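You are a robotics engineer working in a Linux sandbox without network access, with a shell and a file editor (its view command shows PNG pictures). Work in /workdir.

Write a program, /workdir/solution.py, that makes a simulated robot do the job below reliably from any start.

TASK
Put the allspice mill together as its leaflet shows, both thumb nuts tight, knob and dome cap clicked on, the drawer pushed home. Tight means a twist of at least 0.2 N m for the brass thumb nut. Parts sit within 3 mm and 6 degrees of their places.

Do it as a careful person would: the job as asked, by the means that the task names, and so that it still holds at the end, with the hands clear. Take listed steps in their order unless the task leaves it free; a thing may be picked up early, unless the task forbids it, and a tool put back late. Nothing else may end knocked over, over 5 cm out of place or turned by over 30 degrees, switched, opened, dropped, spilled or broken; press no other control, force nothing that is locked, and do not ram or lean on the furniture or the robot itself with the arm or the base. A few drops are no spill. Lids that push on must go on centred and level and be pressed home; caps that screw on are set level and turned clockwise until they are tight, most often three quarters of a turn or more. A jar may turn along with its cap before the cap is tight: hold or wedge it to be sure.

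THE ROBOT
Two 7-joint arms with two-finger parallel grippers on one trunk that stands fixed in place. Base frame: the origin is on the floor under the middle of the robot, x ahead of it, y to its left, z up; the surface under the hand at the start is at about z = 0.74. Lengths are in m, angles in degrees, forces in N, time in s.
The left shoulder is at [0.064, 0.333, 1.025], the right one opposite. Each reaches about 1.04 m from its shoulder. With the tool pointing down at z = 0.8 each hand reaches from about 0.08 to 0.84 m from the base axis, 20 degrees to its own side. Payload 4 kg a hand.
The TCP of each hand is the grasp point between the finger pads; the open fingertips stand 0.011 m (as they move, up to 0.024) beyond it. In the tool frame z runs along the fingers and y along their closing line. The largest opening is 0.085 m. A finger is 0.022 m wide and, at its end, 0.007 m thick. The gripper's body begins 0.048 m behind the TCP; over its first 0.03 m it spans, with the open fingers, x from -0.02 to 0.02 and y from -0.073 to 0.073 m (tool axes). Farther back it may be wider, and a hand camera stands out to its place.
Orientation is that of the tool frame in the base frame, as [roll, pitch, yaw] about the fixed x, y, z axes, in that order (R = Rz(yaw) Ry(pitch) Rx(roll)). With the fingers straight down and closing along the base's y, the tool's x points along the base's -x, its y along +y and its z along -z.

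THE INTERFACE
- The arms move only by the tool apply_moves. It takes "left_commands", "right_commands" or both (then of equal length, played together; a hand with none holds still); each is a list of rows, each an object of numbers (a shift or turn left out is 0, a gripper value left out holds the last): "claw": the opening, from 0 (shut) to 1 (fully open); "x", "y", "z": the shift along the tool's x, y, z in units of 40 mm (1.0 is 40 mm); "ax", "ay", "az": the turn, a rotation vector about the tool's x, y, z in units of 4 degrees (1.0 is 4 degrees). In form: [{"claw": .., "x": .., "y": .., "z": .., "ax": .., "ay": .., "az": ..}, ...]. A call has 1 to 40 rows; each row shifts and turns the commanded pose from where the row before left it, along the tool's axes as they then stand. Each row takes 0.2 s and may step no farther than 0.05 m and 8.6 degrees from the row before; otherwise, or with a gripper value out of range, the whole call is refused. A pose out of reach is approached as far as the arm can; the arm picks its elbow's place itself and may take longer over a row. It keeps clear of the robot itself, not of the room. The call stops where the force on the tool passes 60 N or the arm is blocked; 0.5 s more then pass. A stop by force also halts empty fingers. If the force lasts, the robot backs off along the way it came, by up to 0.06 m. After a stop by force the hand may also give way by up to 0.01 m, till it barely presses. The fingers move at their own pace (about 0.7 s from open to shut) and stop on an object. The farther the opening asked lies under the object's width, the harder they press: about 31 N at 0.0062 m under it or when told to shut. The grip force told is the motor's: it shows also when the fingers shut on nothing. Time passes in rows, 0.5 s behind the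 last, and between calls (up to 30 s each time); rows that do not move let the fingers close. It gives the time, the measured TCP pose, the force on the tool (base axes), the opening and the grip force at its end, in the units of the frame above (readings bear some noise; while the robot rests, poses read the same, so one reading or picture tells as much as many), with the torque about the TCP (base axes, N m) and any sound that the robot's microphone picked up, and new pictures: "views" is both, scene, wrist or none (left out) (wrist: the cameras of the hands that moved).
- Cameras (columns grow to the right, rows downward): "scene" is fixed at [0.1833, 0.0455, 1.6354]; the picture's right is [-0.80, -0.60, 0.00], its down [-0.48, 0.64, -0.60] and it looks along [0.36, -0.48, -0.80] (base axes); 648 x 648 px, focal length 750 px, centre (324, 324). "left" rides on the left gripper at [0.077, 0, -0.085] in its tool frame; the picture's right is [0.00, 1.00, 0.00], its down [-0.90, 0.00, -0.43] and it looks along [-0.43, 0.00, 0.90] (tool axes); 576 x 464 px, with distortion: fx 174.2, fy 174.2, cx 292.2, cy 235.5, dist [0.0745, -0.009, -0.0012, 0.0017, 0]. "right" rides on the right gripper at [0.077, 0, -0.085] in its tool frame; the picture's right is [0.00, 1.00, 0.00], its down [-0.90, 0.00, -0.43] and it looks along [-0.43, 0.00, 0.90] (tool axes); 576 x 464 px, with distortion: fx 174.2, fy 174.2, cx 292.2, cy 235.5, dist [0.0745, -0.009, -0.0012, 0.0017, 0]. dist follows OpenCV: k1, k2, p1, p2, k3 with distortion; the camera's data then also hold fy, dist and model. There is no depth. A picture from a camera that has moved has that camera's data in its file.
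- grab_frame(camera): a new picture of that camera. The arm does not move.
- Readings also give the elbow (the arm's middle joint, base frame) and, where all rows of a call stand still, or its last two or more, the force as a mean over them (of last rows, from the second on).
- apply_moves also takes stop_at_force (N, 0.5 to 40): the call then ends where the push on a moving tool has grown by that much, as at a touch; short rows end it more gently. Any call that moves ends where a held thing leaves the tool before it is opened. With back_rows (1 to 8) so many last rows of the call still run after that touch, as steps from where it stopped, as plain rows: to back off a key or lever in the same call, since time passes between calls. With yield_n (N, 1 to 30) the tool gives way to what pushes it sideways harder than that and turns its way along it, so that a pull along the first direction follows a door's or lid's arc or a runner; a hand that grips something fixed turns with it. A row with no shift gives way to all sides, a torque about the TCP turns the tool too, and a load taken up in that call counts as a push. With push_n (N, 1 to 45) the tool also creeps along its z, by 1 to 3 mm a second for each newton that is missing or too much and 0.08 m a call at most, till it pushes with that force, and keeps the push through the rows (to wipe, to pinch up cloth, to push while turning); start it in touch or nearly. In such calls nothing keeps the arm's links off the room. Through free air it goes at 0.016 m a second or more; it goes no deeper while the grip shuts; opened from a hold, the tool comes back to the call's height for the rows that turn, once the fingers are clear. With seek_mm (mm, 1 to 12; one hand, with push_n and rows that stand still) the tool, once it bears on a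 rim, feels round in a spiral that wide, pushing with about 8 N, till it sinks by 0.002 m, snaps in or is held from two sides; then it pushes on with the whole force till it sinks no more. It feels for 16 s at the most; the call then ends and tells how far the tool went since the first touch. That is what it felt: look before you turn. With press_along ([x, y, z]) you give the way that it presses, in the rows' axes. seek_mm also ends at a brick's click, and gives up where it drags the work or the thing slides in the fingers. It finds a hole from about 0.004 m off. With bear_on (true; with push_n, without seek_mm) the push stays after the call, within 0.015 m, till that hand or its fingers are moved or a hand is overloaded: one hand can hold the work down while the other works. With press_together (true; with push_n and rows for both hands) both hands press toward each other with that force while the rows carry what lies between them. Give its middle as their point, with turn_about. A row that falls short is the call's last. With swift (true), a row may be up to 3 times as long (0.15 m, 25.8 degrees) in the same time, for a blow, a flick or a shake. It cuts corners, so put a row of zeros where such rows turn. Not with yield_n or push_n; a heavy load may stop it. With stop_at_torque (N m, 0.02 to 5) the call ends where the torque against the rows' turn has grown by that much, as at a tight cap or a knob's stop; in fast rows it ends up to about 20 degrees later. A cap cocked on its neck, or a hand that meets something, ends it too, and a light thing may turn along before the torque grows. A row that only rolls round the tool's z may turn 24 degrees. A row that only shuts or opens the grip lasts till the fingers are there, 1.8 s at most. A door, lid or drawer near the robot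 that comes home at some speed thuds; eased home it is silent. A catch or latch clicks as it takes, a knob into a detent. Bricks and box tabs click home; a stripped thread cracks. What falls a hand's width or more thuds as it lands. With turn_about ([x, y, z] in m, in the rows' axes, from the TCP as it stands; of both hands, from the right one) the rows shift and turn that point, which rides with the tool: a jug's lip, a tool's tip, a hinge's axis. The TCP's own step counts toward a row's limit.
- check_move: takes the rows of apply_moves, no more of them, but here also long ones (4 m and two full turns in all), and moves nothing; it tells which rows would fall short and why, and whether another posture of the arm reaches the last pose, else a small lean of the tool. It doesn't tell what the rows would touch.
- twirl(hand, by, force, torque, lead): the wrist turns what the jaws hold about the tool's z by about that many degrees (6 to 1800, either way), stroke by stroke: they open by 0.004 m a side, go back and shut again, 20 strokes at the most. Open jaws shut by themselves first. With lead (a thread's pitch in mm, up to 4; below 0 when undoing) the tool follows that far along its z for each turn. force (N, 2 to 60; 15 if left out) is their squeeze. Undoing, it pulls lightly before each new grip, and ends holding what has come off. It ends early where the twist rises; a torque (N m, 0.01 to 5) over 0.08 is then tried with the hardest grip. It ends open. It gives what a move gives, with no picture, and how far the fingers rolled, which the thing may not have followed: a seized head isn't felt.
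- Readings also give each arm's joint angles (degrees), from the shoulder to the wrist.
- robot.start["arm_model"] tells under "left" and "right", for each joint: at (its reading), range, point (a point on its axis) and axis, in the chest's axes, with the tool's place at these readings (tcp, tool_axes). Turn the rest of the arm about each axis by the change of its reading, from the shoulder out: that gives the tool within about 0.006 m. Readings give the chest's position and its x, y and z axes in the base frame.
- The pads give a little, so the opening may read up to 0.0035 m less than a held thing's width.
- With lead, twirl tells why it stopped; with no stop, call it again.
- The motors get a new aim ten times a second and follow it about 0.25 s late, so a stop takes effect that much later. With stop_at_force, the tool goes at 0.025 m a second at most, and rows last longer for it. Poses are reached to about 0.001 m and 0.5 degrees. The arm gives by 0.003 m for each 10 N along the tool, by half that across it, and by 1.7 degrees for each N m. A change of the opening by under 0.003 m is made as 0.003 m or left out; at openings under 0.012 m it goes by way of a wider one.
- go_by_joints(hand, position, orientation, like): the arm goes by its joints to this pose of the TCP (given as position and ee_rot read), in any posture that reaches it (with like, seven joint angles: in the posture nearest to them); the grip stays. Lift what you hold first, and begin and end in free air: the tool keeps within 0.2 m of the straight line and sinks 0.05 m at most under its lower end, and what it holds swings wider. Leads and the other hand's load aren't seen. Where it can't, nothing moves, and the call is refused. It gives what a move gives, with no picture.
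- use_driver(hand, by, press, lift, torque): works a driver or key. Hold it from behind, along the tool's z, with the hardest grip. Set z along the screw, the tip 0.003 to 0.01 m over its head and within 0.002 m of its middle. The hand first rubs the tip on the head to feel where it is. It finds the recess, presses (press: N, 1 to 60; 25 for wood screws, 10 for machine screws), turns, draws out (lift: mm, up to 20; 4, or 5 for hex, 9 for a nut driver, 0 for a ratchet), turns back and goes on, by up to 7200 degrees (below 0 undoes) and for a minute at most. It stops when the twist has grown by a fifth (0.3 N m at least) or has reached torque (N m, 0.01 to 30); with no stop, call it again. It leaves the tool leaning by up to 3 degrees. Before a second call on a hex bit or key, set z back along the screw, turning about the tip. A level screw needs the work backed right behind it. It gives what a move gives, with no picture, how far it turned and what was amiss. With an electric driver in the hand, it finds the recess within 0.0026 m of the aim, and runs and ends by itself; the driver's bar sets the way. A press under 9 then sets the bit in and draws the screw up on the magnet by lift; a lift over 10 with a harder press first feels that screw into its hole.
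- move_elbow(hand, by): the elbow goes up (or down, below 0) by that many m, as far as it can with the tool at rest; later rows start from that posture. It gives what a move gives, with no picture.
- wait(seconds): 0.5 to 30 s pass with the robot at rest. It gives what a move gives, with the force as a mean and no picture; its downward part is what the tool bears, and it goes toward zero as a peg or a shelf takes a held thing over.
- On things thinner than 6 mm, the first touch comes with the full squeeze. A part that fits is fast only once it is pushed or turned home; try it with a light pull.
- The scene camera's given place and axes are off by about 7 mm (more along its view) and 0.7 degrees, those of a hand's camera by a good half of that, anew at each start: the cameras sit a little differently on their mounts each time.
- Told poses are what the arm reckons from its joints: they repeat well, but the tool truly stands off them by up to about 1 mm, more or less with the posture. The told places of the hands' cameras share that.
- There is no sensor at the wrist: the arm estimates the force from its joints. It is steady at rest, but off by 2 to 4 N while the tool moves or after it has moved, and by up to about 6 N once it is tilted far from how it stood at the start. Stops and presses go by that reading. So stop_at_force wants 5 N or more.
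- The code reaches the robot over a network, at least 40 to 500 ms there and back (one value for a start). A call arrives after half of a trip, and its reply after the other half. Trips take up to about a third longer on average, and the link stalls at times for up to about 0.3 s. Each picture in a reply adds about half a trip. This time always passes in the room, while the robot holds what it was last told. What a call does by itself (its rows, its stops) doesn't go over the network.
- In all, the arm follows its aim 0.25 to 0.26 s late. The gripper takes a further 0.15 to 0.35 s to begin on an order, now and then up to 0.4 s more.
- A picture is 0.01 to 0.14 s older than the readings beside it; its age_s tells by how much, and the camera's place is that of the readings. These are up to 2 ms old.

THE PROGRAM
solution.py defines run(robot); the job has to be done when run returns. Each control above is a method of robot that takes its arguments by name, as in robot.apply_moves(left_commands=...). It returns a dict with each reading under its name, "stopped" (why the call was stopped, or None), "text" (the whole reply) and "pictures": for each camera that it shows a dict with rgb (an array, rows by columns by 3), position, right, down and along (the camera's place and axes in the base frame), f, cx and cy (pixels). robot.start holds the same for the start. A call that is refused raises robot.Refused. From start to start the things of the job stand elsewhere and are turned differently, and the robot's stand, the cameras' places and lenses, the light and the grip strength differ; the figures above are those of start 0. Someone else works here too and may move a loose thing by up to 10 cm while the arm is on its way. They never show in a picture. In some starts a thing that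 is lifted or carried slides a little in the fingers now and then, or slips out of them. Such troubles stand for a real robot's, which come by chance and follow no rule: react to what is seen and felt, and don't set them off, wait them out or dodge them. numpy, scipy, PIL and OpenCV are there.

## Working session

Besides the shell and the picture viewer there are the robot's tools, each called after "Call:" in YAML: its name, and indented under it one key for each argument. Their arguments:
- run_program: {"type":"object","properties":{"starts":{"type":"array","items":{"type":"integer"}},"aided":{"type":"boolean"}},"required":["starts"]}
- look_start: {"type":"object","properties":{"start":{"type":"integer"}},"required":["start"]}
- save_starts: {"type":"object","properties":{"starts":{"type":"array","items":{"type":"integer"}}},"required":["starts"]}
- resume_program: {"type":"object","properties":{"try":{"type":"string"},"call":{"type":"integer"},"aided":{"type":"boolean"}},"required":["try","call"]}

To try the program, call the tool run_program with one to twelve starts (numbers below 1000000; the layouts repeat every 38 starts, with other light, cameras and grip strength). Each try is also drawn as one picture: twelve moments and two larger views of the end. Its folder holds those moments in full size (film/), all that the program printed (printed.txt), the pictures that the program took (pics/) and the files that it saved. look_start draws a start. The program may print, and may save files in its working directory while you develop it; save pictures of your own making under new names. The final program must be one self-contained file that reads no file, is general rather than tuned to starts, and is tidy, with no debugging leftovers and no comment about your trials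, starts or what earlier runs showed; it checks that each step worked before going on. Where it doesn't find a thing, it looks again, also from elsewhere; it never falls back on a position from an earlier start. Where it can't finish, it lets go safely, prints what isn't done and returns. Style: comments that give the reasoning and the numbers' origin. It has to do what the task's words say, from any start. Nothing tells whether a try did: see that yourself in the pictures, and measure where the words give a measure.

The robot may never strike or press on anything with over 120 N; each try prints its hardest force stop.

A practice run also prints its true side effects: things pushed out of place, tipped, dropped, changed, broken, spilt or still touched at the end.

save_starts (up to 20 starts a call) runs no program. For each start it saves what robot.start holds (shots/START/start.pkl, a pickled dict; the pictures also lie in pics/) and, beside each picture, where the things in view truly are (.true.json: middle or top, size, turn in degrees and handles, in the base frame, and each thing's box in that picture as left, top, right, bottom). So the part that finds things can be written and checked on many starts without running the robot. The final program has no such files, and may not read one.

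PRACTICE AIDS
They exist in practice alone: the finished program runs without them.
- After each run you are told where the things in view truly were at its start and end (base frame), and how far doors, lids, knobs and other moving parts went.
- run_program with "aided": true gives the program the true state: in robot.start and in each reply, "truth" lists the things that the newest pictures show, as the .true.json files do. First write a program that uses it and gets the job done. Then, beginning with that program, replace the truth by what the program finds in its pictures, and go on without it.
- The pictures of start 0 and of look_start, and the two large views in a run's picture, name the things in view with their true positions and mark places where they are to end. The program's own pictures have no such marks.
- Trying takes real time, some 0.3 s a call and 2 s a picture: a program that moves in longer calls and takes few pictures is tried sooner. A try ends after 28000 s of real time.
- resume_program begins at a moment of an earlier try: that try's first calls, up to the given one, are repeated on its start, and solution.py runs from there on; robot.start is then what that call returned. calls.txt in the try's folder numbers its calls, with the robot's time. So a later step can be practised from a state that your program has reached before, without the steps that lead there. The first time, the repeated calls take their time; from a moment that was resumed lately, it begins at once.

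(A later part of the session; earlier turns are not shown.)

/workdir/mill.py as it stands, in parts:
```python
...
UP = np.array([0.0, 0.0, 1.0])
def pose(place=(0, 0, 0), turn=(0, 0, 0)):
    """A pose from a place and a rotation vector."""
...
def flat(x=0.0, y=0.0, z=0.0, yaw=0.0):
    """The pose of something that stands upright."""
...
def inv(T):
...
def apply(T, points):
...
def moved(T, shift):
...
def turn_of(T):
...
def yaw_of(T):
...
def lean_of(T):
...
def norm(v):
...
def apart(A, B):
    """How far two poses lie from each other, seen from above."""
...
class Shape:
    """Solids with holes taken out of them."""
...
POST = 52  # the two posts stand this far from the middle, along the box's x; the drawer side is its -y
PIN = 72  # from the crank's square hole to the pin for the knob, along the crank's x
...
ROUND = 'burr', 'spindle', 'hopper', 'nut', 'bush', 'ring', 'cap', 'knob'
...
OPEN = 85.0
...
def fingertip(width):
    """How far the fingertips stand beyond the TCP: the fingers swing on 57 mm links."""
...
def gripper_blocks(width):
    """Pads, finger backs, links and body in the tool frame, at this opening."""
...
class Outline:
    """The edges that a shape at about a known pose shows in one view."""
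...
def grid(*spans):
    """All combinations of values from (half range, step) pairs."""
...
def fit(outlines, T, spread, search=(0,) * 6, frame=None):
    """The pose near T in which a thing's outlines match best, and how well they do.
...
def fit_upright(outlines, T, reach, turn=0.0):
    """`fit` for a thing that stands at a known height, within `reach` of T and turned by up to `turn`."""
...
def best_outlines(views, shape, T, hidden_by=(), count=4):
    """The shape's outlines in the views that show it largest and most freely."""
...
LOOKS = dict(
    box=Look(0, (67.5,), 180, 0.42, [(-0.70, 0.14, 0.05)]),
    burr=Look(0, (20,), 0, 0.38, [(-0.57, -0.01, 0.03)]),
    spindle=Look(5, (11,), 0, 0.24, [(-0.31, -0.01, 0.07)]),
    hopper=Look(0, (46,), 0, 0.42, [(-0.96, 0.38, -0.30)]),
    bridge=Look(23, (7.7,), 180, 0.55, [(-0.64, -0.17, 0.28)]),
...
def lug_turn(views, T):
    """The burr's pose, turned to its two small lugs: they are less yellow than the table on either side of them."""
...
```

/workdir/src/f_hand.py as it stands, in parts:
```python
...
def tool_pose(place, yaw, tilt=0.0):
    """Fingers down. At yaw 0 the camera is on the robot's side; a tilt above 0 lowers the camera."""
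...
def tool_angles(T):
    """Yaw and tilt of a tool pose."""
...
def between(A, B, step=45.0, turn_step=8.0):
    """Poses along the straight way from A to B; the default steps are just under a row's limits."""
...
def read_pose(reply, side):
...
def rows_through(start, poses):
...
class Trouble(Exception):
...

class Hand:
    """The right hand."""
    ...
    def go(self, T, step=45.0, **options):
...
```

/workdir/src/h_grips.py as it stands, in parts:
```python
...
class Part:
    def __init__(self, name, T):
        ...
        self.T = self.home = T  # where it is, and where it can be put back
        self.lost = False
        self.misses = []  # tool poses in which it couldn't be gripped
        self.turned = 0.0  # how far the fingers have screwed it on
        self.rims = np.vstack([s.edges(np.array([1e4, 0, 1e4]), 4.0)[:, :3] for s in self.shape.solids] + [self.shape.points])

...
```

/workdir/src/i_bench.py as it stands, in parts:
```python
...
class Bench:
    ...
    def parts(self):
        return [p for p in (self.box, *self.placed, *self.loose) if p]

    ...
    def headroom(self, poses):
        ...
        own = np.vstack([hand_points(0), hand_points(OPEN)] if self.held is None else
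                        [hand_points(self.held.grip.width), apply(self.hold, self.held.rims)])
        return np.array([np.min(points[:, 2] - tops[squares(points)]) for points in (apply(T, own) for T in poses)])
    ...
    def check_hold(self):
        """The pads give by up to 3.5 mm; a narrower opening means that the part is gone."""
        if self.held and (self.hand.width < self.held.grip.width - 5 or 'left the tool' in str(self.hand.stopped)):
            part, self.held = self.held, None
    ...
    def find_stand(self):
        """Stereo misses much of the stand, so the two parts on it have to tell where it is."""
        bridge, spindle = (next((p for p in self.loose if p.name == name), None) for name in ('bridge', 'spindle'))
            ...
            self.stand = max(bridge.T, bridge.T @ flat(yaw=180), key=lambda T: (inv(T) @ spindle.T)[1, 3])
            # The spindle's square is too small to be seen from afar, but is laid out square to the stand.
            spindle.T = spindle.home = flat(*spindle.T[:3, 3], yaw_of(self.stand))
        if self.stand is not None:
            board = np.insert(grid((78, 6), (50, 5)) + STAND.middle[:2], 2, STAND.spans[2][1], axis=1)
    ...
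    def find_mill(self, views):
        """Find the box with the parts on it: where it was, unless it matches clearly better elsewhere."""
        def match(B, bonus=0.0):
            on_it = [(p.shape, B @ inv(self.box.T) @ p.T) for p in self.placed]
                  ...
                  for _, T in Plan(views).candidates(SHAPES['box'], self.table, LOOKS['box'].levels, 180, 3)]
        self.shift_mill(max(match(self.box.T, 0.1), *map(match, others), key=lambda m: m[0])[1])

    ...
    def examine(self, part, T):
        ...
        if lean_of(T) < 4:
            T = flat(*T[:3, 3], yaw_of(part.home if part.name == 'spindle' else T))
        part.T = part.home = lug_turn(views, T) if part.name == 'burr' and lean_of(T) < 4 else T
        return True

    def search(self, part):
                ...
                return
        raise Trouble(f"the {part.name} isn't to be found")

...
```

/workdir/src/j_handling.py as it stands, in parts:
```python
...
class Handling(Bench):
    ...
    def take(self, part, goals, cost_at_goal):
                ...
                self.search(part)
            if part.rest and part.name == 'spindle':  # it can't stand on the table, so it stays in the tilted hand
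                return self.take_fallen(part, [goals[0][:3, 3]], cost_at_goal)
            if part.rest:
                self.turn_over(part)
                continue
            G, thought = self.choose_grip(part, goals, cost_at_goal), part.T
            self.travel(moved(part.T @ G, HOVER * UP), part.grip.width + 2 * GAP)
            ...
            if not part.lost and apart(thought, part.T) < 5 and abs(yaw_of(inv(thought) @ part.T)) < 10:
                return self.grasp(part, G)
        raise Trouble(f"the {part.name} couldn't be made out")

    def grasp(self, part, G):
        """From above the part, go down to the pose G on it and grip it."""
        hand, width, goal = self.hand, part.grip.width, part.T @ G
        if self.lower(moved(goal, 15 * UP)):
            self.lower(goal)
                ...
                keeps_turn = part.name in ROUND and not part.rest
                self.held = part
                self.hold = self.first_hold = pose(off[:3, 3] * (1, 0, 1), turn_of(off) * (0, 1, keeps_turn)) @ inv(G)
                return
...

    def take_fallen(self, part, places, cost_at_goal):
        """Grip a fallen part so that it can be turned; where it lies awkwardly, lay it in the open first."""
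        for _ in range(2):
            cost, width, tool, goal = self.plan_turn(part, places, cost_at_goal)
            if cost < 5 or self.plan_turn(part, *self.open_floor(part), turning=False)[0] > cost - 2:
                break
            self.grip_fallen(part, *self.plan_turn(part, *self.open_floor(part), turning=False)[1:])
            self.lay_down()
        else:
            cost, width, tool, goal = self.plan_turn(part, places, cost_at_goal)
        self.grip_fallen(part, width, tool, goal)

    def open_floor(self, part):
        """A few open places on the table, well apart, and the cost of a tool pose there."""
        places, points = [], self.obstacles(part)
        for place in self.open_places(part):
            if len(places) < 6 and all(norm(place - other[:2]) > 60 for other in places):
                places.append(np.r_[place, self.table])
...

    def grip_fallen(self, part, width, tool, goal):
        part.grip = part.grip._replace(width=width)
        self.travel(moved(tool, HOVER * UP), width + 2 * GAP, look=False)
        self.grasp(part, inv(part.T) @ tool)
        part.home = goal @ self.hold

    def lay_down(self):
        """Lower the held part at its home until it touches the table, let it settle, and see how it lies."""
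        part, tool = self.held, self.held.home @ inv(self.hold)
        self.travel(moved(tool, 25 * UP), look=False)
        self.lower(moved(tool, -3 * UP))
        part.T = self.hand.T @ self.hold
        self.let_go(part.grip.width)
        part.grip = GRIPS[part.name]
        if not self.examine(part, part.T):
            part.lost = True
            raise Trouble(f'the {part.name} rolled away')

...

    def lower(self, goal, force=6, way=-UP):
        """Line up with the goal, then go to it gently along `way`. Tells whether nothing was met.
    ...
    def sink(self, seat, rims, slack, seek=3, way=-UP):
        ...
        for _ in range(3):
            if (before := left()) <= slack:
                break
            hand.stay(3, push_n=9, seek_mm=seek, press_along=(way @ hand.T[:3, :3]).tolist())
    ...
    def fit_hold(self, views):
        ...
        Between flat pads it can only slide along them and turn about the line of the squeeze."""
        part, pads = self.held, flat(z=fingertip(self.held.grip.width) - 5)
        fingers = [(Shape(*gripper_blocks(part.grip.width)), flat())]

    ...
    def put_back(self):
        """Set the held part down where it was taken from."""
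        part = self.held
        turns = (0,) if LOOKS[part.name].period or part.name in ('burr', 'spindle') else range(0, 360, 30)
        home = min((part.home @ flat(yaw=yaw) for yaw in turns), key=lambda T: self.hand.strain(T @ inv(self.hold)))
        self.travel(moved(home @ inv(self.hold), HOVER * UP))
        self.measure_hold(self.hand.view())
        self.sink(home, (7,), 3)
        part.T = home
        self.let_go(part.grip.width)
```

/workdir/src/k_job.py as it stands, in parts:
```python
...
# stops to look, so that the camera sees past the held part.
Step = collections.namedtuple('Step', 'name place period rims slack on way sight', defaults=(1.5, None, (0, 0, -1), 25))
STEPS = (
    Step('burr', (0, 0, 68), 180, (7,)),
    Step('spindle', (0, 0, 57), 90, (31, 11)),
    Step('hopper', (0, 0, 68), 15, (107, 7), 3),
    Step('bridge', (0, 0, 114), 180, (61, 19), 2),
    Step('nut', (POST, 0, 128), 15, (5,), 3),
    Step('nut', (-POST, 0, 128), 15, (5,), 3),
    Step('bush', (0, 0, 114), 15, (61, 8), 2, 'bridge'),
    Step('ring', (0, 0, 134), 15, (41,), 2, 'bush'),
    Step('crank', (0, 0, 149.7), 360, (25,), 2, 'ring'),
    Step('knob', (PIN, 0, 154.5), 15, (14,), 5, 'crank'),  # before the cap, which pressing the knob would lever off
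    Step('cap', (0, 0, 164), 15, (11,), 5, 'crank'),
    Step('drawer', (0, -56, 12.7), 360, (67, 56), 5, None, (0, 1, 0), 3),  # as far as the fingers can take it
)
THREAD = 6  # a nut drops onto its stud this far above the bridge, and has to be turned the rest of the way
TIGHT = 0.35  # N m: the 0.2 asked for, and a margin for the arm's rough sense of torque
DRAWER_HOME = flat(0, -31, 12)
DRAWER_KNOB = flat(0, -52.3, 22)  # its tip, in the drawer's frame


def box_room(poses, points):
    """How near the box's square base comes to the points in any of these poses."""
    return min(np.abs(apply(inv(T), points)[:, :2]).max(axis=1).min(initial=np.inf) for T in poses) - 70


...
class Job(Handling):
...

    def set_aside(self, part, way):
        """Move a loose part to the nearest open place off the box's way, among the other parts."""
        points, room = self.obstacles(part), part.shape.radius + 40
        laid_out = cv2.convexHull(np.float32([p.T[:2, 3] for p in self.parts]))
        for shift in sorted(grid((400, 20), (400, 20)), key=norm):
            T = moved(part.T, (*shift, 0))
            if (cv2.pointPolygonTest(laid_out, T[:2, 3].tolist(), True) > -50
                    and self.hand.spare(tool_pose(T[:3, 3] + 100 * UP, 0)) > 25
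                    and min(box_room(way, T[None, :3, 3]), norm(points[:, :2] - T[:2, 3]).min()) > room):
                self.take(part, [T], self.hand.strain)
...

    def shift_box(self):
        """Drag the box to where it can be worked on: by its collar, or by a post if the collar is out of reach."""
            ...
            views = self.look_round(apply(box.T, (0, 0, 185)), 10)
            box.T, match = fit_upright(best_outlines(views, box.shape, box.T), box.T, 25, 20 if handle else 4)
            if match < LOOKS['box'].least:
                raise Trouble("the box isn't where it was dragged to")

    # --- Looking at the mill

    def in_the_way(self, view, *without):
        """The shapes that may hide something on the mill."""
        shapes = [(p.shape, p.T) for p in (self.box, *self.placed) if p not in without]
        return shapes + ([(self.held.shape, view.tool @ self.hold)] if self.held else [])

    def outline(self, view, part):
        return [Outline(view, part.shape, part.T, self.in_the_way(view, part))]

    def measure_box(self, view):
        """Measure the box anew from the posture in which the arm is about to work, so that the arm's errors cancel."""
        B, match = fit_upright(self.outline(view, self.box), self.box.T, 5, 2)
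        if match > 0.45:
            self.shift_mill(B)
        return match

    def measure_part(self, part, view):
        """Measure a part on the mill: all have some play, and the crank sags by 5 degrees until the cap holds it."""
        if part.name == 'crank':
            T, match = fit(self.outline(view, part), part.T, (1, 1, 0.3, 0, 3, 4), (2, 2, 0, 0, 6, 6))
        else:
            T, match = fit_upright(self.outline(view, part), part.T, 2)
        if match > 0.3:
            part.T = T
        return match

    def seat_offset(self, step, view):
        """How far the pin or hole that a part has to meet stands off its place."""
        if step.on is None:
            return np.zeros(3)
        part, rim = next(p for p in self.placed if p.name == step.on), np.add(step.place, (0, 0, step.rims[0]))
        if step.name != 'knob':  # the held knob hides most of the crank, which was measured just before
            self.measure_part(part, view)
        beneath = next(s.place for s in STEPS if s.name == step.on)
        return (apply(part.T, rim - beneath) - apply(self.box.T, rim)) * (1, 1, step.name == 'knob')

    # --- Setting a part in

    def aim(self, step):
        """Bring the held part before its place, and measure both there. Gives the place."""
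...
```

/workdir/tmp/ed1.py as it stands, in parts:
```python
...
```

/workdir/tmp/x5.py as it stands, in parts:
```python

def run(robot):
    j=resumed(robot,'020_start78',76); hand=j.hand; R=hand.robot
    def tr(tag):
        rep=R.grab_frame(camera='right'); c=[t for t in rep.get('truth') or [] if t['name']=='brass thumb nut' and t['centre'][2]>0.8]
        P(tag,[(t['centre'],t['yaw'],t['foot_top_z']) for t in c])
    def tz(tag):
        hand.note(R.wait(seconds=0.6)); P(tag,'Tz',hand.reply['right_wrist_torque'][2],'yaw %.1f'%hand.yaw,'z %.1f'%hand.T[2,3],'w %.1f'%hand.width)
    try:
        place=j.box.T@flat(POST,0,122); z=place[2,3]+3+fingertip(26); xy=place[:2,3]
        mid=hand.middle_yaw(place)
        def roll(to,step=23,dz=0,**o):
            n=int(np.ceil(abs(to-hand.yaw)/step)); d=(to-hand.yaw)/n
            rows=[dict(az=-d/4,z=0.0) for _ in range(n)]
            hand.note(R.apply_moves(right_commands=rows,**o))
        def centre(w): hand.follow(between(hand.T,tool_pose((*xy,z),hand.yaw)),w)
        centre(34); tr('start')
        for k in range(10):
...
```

View /workdir/tmp/a.png

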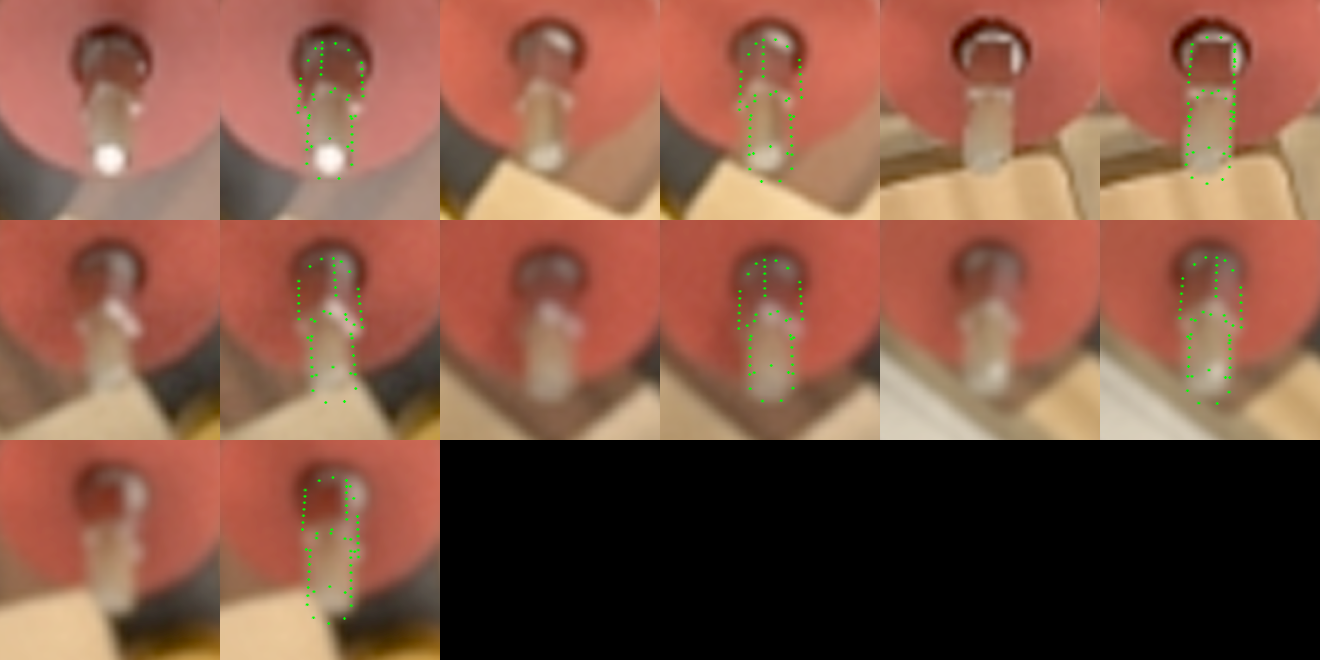

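```bash
cd /workdir
grep -h 'hold spindle' runs/020_start*/log.txt | sed 's/.* w \([0-9.]*\) .*/\1/' | tr '\n' ' '
cat > tmp/e6.py <<'E'
exec(open('tmp/ed1.py').read())
H='src/j_handling.py'; B='src/i_bench.py'; G='src/h_grips.py'; F='src/f_hand.py'
sub(F,'''class Hand:''','''class Astray(Trouble):
    """Things aren't where they were thought to be, so the bench has to be surveyed anew."""


class Hand:''')
sub(G,'''        self.lost = False
''','''        self.lost = False
        self.width = self.grip.width  # the opening at which it was last gripped
''')
sub(G,'''        self.turned = 0.0  # how far the fingers have screwed it on
''','''        self.turned, self.clicked = 0.0, False  # how far the fingers have screwed it on; whether it has snapped on
''')
sub(B,"return [p for p in (self.box, *self.placed, *self.loose) if p]","return [p for p in (self.box, *self.placed, *self.loose) if p and not p.lost]")
sub(B,"[hand_points(self.held.grip.width), apply","[hand_points(self.held.width), apply")
sub(B,"self.hand.width < self.held.grip.width - 5 or","self.hand.width < self.held.width - 5 or")
sub(B,'''        """Stereo misses much of the stand, so the two parts on it have to tell where it is."""''','''        """Stereo misses much of the stand, so the two parts on it have to tell where it is."""''')
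sub(B,'''            # The spindle's square is too small to be seen from afar, but is laid out square to the stand.
            spindle.T = spindle.home = flat(*spindle.T[:3, 3], yaw_of(self.stand))
''','')
sub(B,'''            T = flat(*T[:3, 3], yaw_of(part.home if part.name == 'spindle' else T))
        part.T = part.home = lug_turn(views, T) if part.name == 'burr' and lean_of(T) < 4 else T
''','''            T = flat(*T[:3, 3], yaw_of(T))
            T = lug_turn(views, T) if part.name == 'burr' else T
        part.T = part.home = T
''')
sub(B,'''        raise Trouble(f"the {part.name} isn't to be found")''','''        raise Astray(f"the {part.name} isn't to be found")''')
sub(B,'''        def match(B, bonus=0.0):''','''        def fitted(B, bonus=0.0):''')
sub(B,'''max(match(self.box.T, 0.1), *map(match, others), key''','''max(fitted(self.box.T, 0.1), *map(fitted, others), key''')
sub(H,'''            if part.rest and part.name == 'spindle':  # it can't stand on the table, so it stays in the tilted hand
                return self.take_fallen(part, [goals[0][:3, 3]], cost_at_goal)
            if part.rest:
                self.turn_over(part)
                continue
''','''            if part.rest and part.name == 'spindle':  # it can't stand on the table, so it stays in the tilted hand
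                return self.take_fallen(part, [goals[0][:3, 3]], cost_at_goal)
            if part.rest:
                self.lay_down(self.take_fallen(part, *self.open_floor(part)))
                continue
''')
sub(H,"return self.grasp(part, G)","return self.grasp(part, G, part.grip.width)")
sub(H,'''    def grasp(self, part, G):
        """From above the part, go down to the pose G on it and grip it."""
        hand, width, goal = self.hand, part.grip.width, part.T @ G
''','''    def grasp(self, part, G, width):
        """From above the part, go down to the pose G on it, where it is so wide, and grip it."""
        hand, goal = self.hand, part.T @ G
''')
sub(H,"                self.held = part\n","                self.held, part.width = part, width\n")
cut(H,'    def take_fallen','    def open_floor','''    def take_fallen(self, part, places, cost_at_goal):
        """Grip a fallen part so that it can be turned, and give the tool's pose for that.

        Where the part lies awkwardly, it is laid in the open first."""
        cost, *plan = self.plan_turn(part, places, cost_at_goal)
        if cost > 5:
            easier, *detour = self.plan_turn(part, *self.open_floor(part), turning=False)
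            if easier < cost - 2:
                self.lay_down(self.grip_fallen(part, *detour))
                if not part.rest:
                    raise Trouble(f'the {part.name} has tipped while it was moved')
                cost, *plan = self.plan_turn(part, places, cost_at_goal)
        if cost == np.inf:
            raise Trouble(f"the {part.name} can't be set upright")
        return self.grip_fallen(part, *plan)

''')
cut(H,'    def grip_fallen','    def lower','''    def grip_fallen(self, part, width, tool, goal):
        self.travel(moved(tool, HOVER * UP), width + 2 * GAP, look=False)
        self.grasp(part, inv(part.T) @ tool, width)
        return goal

    def lay_down(self, tool):
        """Lower the held part with the tool at about this pose until it touches, let it settle, and see how it lies."""
        part = self.held
        self.travel(moved(tool, 25 * UP), look=False)
        self.lower(moved(tool, -3 * UP))
        part.T = self.hand.T @ self.hold
        self.let_go(part.width)
        if not self.examine(part, part.T):
            part.lost = True
            raise Trouble(f'the {part.name} rolled away')

''')
sub(H,'''            if (before := left()) <= slack:
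''','''            if (before := left()) <= slack or not seek:
''')
sub(H,"flat(z=fingertip(self.held.grip.width) - 5)","flat(z=fingertip(self.held.width) - 5)")
sub(H,"Shape(*gripper_blocks(part.grip.width))","Shape(*gripper_blocks(part.width))")
sub(H,'''        part = self.held
        turns = (0,) if LOOKS[part.name].period or part.name in ('burr', 'spindle') else range(0, 360, 30)
''','''        part = self.held
        if part.rest:
            return self.lay_down(part.home @ inv(self.hold))
        turns = range(0, 360, 30) if part.name in ROUND else [0]
''')
sub(H,'''        self.sink(home, (7,), 3)
        part.T = home
        self.let_go(part.grip.width)''','''        self.sink(home, (7,), 3, seek=3 * (part.name == 'spindle'))  # its pin has to find the stand's hole
        part.T = home
        self.let_go(part.width)''')
E
python3 tmp/e6.py
python3 - <<'E'
exec(open('/workdir/tmp/ed1.py').read())
K='/workdir/src/k_job.py'
cut(K,"Step = collections","def box_room",'''Step = collections.namedtuple('Step', 'name place period rims slack on way sight', defaults=(1.5, None, (0, 0, -1), 25))
STEPS = (
    Step('burr', (0, 0, 68), 180, (7,)),
    Step('spindle', (0, 0, 57), 15, (31, 11)),
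    Step('hopper', (0, 0, 68), 15, (107, 7), 3),
    Step('bridge', (0, 0, 114), 180, (61, 19), 2),
    Step('nut', (POST, 0, 128), 15, (5,), 3),
    Step('nut', (-POST, 0, 128), 15, (5,), 3),
    Step('bush', (0, 0, 114), 15, (61, 8), 2, 'bridge'),
    Step('ring', (0, 0, 134), 15, (41,), 2, 'bush'),
    Step('crank', (0, 0, 149.7), 360, (25,), 2, 'ring'),
    Step('knob', (PIN, 0, 154.5), 15, (14,), 5, 'crank'),  # before the cap, which pressing the knob would lever off
    Step('cap', (0, 0, 164), 15, (11,), 5, 'crank'),
    Step('drawer', (0, -78, 12.7), 360, (45, 34), 5, None, (0, 1, 0), 3),  # as far as the fingers can take it
)
PLACES = {step.name: np.array(step.place) for step in STEPS}
THREAD = 6  # a nut drops onto its stud this far above the bridge; the pitch is 1 mm, so it takes as many turns
TIGHT = 0.3  # N m: the 0.2 asked for, and the 0.1 by which the arm's sense of torque wavers
SAG = 5  # degrees by which the crank hangs on its square until the cap holds it level
SQUARE = Grip(5.8, 94)  # on the spindle's square, just above the ring
DRAWER_HOME = flat(0, -31, 12)
DRAWER_KNOB = flat(0, -43.3, 22)  # the middle of its ball, of 9 mm radius, in the drawer's frame


''')
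cut(K,"    def set_aside","    def shift_box",'''    def set_aside(self, part, way):
        """Move a loose part to an open place off the box's way."""
        swept = np.vstack([apply(B, np.insert(grid((80, 16), (80, 16)), 2, 0, axis=1)) for B in way])
        T = flat(*self.open_places(part, swept)[0], self.table, yaw_of(part.T))
        self.take(part, [T], self.hand.strain)
        part.home = T
        self.put_back()

''')
sub(K,'''            box.T, match = fit_upright(best_outlines(views, box.shape, box.T), box.T, 25, 20 if handle else 4)
            if match < LOOKS['box'].least:
                raise Trouble("the box isn't where it was dragged to")''','''            box.T, merit = fit_upright(best_outlines(views, box.shape, box.T), box.T, 25, 20)
            if merit < LOOKS['box'].least:
                raise Astray("the box isn't where it was dragged to")''')
cut(K,"    # --- Looking at the mill",None,'''    # --- Looking at the mill

    def fitted(self, name):
        """The part of this name that was set in last."""
        return next(p for p in reversed(self.placed) if p.name == name)

    def outlines(self, part, views):
        """A part's outlines on the mill, less what the other parts hide."""
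        others = [(p.shape, p.T) for p in (self.box, *self.placed) if p is not part]
        return [Outline(view, part.shape, part.T, others + ([(self.held.shape, view.tool @ self.hold)] if self.held else []))
                for view in views]

    def measure_box(self, view):
        """Measure the box anew from the posture in which the arm is about to work, so that the arm's errors cancel."""
        B, merit = fit_upright(self.outlines(self.box, [view]), self.box.T, 5, 2)
        if merit > 0.45:
            self.shift_mill(B)
        return merit

    def measure_part(self, part, views):
        """Measure a part on the mill, as all have some play. One picture can't tell a height from a shift; several can."""
        depth = 4 * (len(views) > 1)
        if part.name == 'crank':
            T, merit = fit(self.outlines(part, views), part.T, (1, 1, 0.3, 0.3, 0.3 + depth, 4), (2, 2, 0, 0, depth, 8))
        else:
            T, merit = fit(self.outlines(part, views), part.T, (3, 3, depth, 0, 0, 0), (2, 2, 2 * depth, 0, 0, 0))
        if merit > 0.3:
            part.T = T
        return merit

    def check(self, part):
        """See that a part is on the mill where it belongs; if in doubt, from three more sides."""
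        view = self.hand.view()
        self.measure_box(view)
        if part.name == 'nut':  # a nut may shift the bridge, which the bush has to meet
            self.measure_part(self.fitted('bridge'), [view])
        place = part.T
        if self.measure_part(part, [view]) < 0.3 or apart(place, part.T) > 3:
            part.T = place
            if self.measure_part(part, self.look_round(place[:3, 3] + (part.shape.height + 75) * UP, 20)) < 0.2:
                self.placed.remove(part)
                self.loose.append(part)
                part.lost = True
                raise Trouble(f"the {part.name} didn't stay in its place")

    def seat_offset(self, step):
        """How far the pin or hole that a part has to meet stands off its place."""
        if step.on is None:
            return np.zeros(3)
        part = self.fitted(step.on)
        point = (PIN, 0, 14) if step.name == 'knob' else (0, 0, 7)
        return (apply(part.T, point) - apply(self.box.T, PLACES[step.on] + point)) * (1, 1, step.name == 'knob')

    # --- Setting a part in

    def aim(self, step):
        """Bring the held part before its place, and measure both there. Gives the place."""
        hand, points = self.hand, self.obstacles(self.held)
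        for _ in range(3):
            tools = [T @ inv(self.hold) for T in self.seats(step)]
            index = np.argmin([self.seat_cost(step, T, points) + abs(hand.yaw_at(T) - hand.yaw) / 900 for T in tools])
            before = moved(tools[index], -(step.rims[0] + step.sight) * self.box.T[:3, :3] @ step.way)
            sides = []
            if step.name == 'knob':  # its pin's place depends on the crank's sag
                axis, side = flat(*(before @ self.hold)[:3, 3]), np.sign(hand.middle_yaw(before) - hand.yaw_at(before))
                sides = [self.look_from(axis @ flat(yaw=side * turn) @ inv(axis) @ before) for turn in (110, 55)]
            self.travel(before)
            view = hand.view()
            self.measure_hold(view)
            if self.measure_box(view) < 0.25 and step.name != 'drawer':
                raise Astray("the box isn't where it was")
            if step.on == 'crank':
                self.measure_part(self.fitted('crank'), [*sides, view])
                self.measure_part(self.fitted('crank'), [view])
            seat = moved(self.seats(step)[index], self.seat_offset(step))
            change = inv(tools[index]) @ seat @ inv(self.hold)
            if norm(change[:3, 3]) < 15 and norm(turn_of(change)) < 5:
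                break
        return seat

    def set_in(self, step):
        hand = self.hand
        for seek in (3, 4, 5):
            seat, way = self.aim(step), self.box.T[:3, :3] @ step.way
            if step.name == 'knob':  # the crank yields by 1 mm a newton, so a miss shows as a push rather than a stop
                idle = hand.force[2]
                inside = self.sink(seat, step.rims, step.slack, 0) and hand.force[2] - idle < 8
            else:
                inside = self.sink(seat, step.rims, step.slack, seek, way) or self.turn_in(step, seat)
            if inside:
                return seat
            hand.go(moved(hand.T, -((hand.T @ self.hold - seat)[:3, 3] @ way + step.rims[0] + 3) * way), 10)
        raise Trouble(f"the {step.name} doesn't go into its place")

    def turn_in(self, step, seat):
        """Turn a keyed part to and fro under a light push, so that it drops into its slots or onto its square."""
        hand, sweep = self.hand, dict(burr=12, crank=24).get(step.name)
        if not sweep or (hand.T @ self.hold - seat)[2, 3] > 16:
            return False
        for turn in (*[sweep / 4] * 4, *[-sweep / 4] * 8):
            axis = flat(*(hand.T @ self.hold)[:3, 3])
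            poses = [axis @ flat(yaw=turn * k / 4) @ inv(axis) @ hand.T for k in (1, 2, 3, 4)]
            hand.follow(poses, push_n=5, press_along=(-hand.T[2, :3]).tolist())
            self.check_hold()
            if (hand.T @ self.hold - seat)[2, 3] < 4:
                break
        height = (hand.T @ self.hold - seat)[2, 3]
        hand.follow(between(hand.T, moved(seat @ inv(self.hold), (height + (height > 4)) * UP), turn_step=3))
        return height < 4 and self.sink(seat, (0,), step.slack)

    def snap(self, part, forces):
        """Push the knob or the cap down its pin until it clicks."""
        hand = self.hand
        for force in forces:
            if not part.clicked:
                hand.heard = ''
                hand.go(moved(hand.T, -10 * UP), 1.5, stop_at_force=force)
                part.clicked = 'snap' in hand.heard

    def place(self, step):
        hand = self.hand
        if self.lacks(step.name) and not any(p.name == step.name and p.lost for p in self.loose):
            self.loose.append(Part(step.name, flat()))
            self.loose[-1].lost = True
        part = min((p for p in self.loose if p.name == step.name), key=lambda p: (not p.lost, apart(p.T, self.seats(step)[0])))
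        points = self.obstacles(part)
        self.take(part, self.seats(step), lambda tool: self.seat_cost(step, tool, points))
        hand.heard = ''
        part.T = self.set_in(step)
        self.loose.remove(part)
        self.placed.append(part)
        self.held, part.clicked = None, 'snap' in hand.heard
        if step.name == 'bridge':  # the crank's weight will lean the spindle to +x, so use up the play the other way
            hand.go(moved(part.T @ inv(self.hold), -1.2 * self.box.T[:3, 0]))
        if step.name in ('knob', 'cap'):
            self.snap(part, (15, 22))
            # Pressing has shoved the crank and the spindle aside: draw them back.
            off = (part.T - hand.T @ self.hold)[:3, 3]
            hand.go(moved(hand.T, (*off[:2], 3 if step.name == 'knob' else 1)), 1.5, stop_at_force=15)
        self.let_go(part.width, 50 if step.name == 'drawer' else max(step.rims[0], 40))
        if step.name == 'crank':
            part.T = part.T @ pose(turn=(0, SAG, 0))
        if step.name != 'drawer' and not part.clicked:
            self.check(part)

    # --- Making the parts fast

    def upright_tool(self, T, grip, turns, width):
        """Go to just above a grip on a thing that stands at T on the mill, at the best of these turns, and take a picture."""
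        hand, points = self.hand, self.clutter
        tool = min((T @ grip_pose(grip, turn, 0) for turn in turns),
                   key=lambda P: hand.strain(P, 40) + crowding(P, width, points) + abs(hand.yaw_at(P) - hand.yaw) / 300)
        on_box = inv(self.box.T) @ tool
        self.travel(moved(tool, 40 * UP), width)
        view = hand.view()
        if self.measure_box(view) < 0.25:
            raise Astray("the box isn't where it was")
        return self.box.T @ on_box, view

    def reach_down(self, tool):
        if not self.lower(tool) and (self.hand.T - tool)[2, 3] > 2:
            self.rise(40)
            raise Trouble('the fingers met something on the mill')

    def screw_down(self, step):
        """Turn a nut in strokes of 270 degrees, until the twist has ended three strokes in a row.

        A weak grip slips round the nut before the twist ends a stroke, at about 0.012 N m for each newton of it;
        so the strokes also end one and a half turns after the thread's six."""
        hand, nut = self.hand, self.placed[-1]
        seat, opening = flat(*step.place) @ flat(z=-THREAD), nut.width + 8
        tool, _ = self.upright_tool(self.box.T @ seat, nut.grip, range(0, 360, 15), opening)
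        self.reach_down(tool)
        middle, stops = hand.middle_yaw(tool), 0
        while stops < 3 and nut.turned < 360 * (THREAD + 1.5):
            if hand.yaw < middle - 60:
                hand.roll(middle + 135)
            hand.go(tool_pose(tool[:3, 3], hand.yaw))
            hand.grip(nut.width - 10)
            start, gripped = hand.yaw, abs(hand.width - nut.width) < 3
            if gripped:
                hand.roll(middle - 135, stop_at_torque=TIGHT)
                nut.turned += start - hand.yaw
                stops = stops + 1 if hand.stopped else 0
            hand.grip(opening)
            if not gripped:
                break
        self.rise(40, look=True)
        views = [hand.view()]
        views.append(self.look_from(tool_pose(hand.T[:3, 3], hand.yaw + 100 * np.sign(middle - hand.yaw))))
        self.measure_box(views[-1])
        nut.T = self.box.T @ seat
        merit, gap = self.measure_part(nut, views), (inv(self.box.T @ seat) @ nut.T)[2, 3]
        self.measure_part(self.fitted('bridge'), views[-1:])
        if merit < 0.2 or gap > 2:
            nut.turned = 360 * (THREAD - gap - 1)
            raise Trouble("a thumb nut isn't down on the bridge")

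    def square_spindle(self):
        """Turn the spindle's square to the box's axes, for the crank.

        It is too small and too shiny to be seen, but the pads can feel it: flat between them it is 5.8 mm wide,
        across its corners 8.2 mm. They also draw it flat from a little askew."""
        hand, spindle, opening = self.hand, self.fitted('spindle'), 18
        T = moved(self.box.T @ flat(*PLACES['spindle']), self.seat_offset(STEPS[8]))
        tool, _ = self.upright_tool(T, SQUARE, range(0, 360, 90), opening)
        self.reach_down(tool)
        square = hand.yaw_at(tool)
        side = np.sign(hand.middle_yaw(tool) - square)
        for turn in (0, 30, 60, 15, 45, 75):
            hand.roll(square + side * turn)
            hand.grip(0)
            if flat_on := hand.width < SQUARE.width + 0.6:
                hand.roll(square)
            hand.grip(opening)
            if flat_on:
                break
        self.rise(40)
        if not flat_on:
            raise Trouble("the spindle's square couldn't be felt")

    def press_on(self, step):
        """If the knob or the cap slid in the grip before it clicked, press on its top with the shut fingertips."""
        part = self.placed[-1]
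        if not part.clicked:
            tool, _ = self.upright_tool(part.T, Grip(0, part.shape.height + 8), range(0, 360, 15), 0)
            self.lower(moved(tool, -8 * UP))
            self.snap(part, (15, 22, 30))
            self.rise(50)
        if not part.clicked:
            raise Trouble(f"the {part.name} doesn't click on")

    def point_crank(self):
        """See that the crank points along the box's x; the fingers swing it there by shutting on its knob."""
        hand, crank, knob, beyond = self.hand, self.fitted('crank'), self.fitted('knob'), 0.0
        crank.T = flat(*crank.T[:3, 3], yaw_of(crank.T))
        for tried in range(4):
            knob.T = crank.T @ flat(PIN, 0, 4.8)
            tool, view = self.upright_tool(self.box.T @ flat(*PLACES['knob']), knob.grip, (0, 180), knob.width + 30)
            self.measure_part(crank, [view])
            self.measure_part(crank, [view])
            off = apply(inv(self.box.T) @ crank.T, (PIN, 0, 0))[1]
            if abs(off) < 1.5:
                return
            beyond -= off * (tried > 0)  # it springs back by its play
            self.reach_down(moved(tool, np.clip(beyond, -8, 8) * self.box.T[:3, 1]))
            hand.grip(knob.width - 2)
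            self.let_go(knob.width + 10, 40)
        raise Trouble("the crank doesn't stay pointing to the right")

    def push_home(self):
        """Push the drawer's knob with the side of the shut fingers, until the drawer goes no farther."""
        hand, drawer, inward = self.hand, self.placed[-1], self.box.T[:3, 1]
        points, knob = self.obstacles(drawer), self.box.T @ DRAWER_HOME @ DRAWER_KNOB
        # The fingers are 22 mm wide, and meet the ball 9 mm above their tips.
        tools = [knob @ tool_pose((0, 0, 0), yaw, tilt) @ pose((-side * 20, 0, 9 - fingertip(0)))
                 for tilt in GRIPS['drawer'].tilts for yaw, side in ((90, -1), (270, 1))]
        tool = min(tools, key=lambda T: abs(tool_angles(T)[1]) / 20 + abs(hand.yaw_at(T) - hand.yaw) / 180
                   + sum(hand.strain(P, 45) + crowding(P, 0, points) for P in (T, moved(T, -58 * inward))))
        behind, on_box = moved(tool, -58 * inward), inv(self.box.T) @ tool
        self.travel(moved(behind, 45 * UP), 0, look=False)
        if self.lower(behind):
            self.lower(moved(tool, -3 * inward), 8, inward)  # the box itself slides at 11 N
            hand.go(moved(tool, 8 * inward), 1.5, stop_at_force=8)
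        pushed = hand.T
        hand.go(moved(hand.T, -25 * inward))
        self.rise(70, width=OPEN, look=True)
        view = hand.view()
        self.measure_box(view)
        short = (self.box.T @ on_box - pushed)[:3, 3] @ inward
        drawer.T = moved(self.box.T @ DRAWER_HOME, -max(short, 0) * inward)
        if short > 2.5 or self.measure_part(drawer, [view]) < 0.2:
            raise Trouble("the drawer isn't home")

    # --- The order of things

    def attempt(self, action, *arguments):
        """Try something several times, each time with an empty hand, and after a new survey if things have gone astray."""
        astray = False
        for tried in range(8):
            try:
                if self.held:
                    self.put_back()
                if (astray or tried == 5) and action != self.survey:
                    self.survey()
                return action(*arguments)
            except Trouble as trouble:
                astray = isinstance(trouble, Astray)
                if tried == 7:
                    raise

    def prepare(self):
        """Take the left hand out of the way, find the parts, and make room to work."""
        left = read_pose(self.hand.robot.start, 'left')
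        self.hand.robot.apply_moves(left_commands=rows_through(left, between(left, tool_pose((350, 300, 1120), 0))))
        self.attempt(self.survey)
        if any(map(self.lacks, LOOKS)):
            self.attempt(self.survey)
        self.attempt(self.shift_box)

    def assemble(self):
        for step in STEPS[len(self.placed):]:
            if step.name == 'crank':
                self.attempt(self.square_spindle)
            self.attempt(self.place, step)
            if step.name == 'nut':
                self.attempt(self.screw_down, step)
            if step.name in ('knob', 'cap'):
                self.attempt(self.press_on, step)
            if step.name == 'cap':
                self.attempt(self.point_crank)
        self.attempt(self.push_home)

    def withdraw(self):
        """Set down what is still held, and take the hand up and away from the mill."""
        hand = self.hand
        if self.held:
            try:
                self.put_back()
            except Trouble:
                pass
        if self.held:  # as low as it goes, right where it is
            hand.go(moved(hand.T, (self.table - hand.T[2, 3]) * UP), 4, stop_at_force=6)
            self.let_go(self.held.width)
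        place = (400, hand.shoulder[1], self.table + LOOKOUT + 80)
        self.travel(tool_pose(place, np.clip(hand.yaw, 90, 270)), OPEN, look=False)
''')
open('/workdir/src/z_run.py','w').write('''

def run(robot):
    job = Job(robot)
    try:
        job.prepare()
        job.assemble()
        print('The mill is put together.')
    except Trouble as trouble:
        left = ', '.join(step.name for step in STEPS[len(job.placed):]) or 'none'
        print(f'The mill is not finished: {trouble}. Parts that are not set in: {left}.')
    try:
        job.withdraw()
    except Trouble as trouble:
        print(f"The hand couldn't be taken away: {trouble}.")
''')
E
```

```text
7.9 8.1 8.2 8.2 7.9 8.1 7.9 8.1 8.2 8.0 
```

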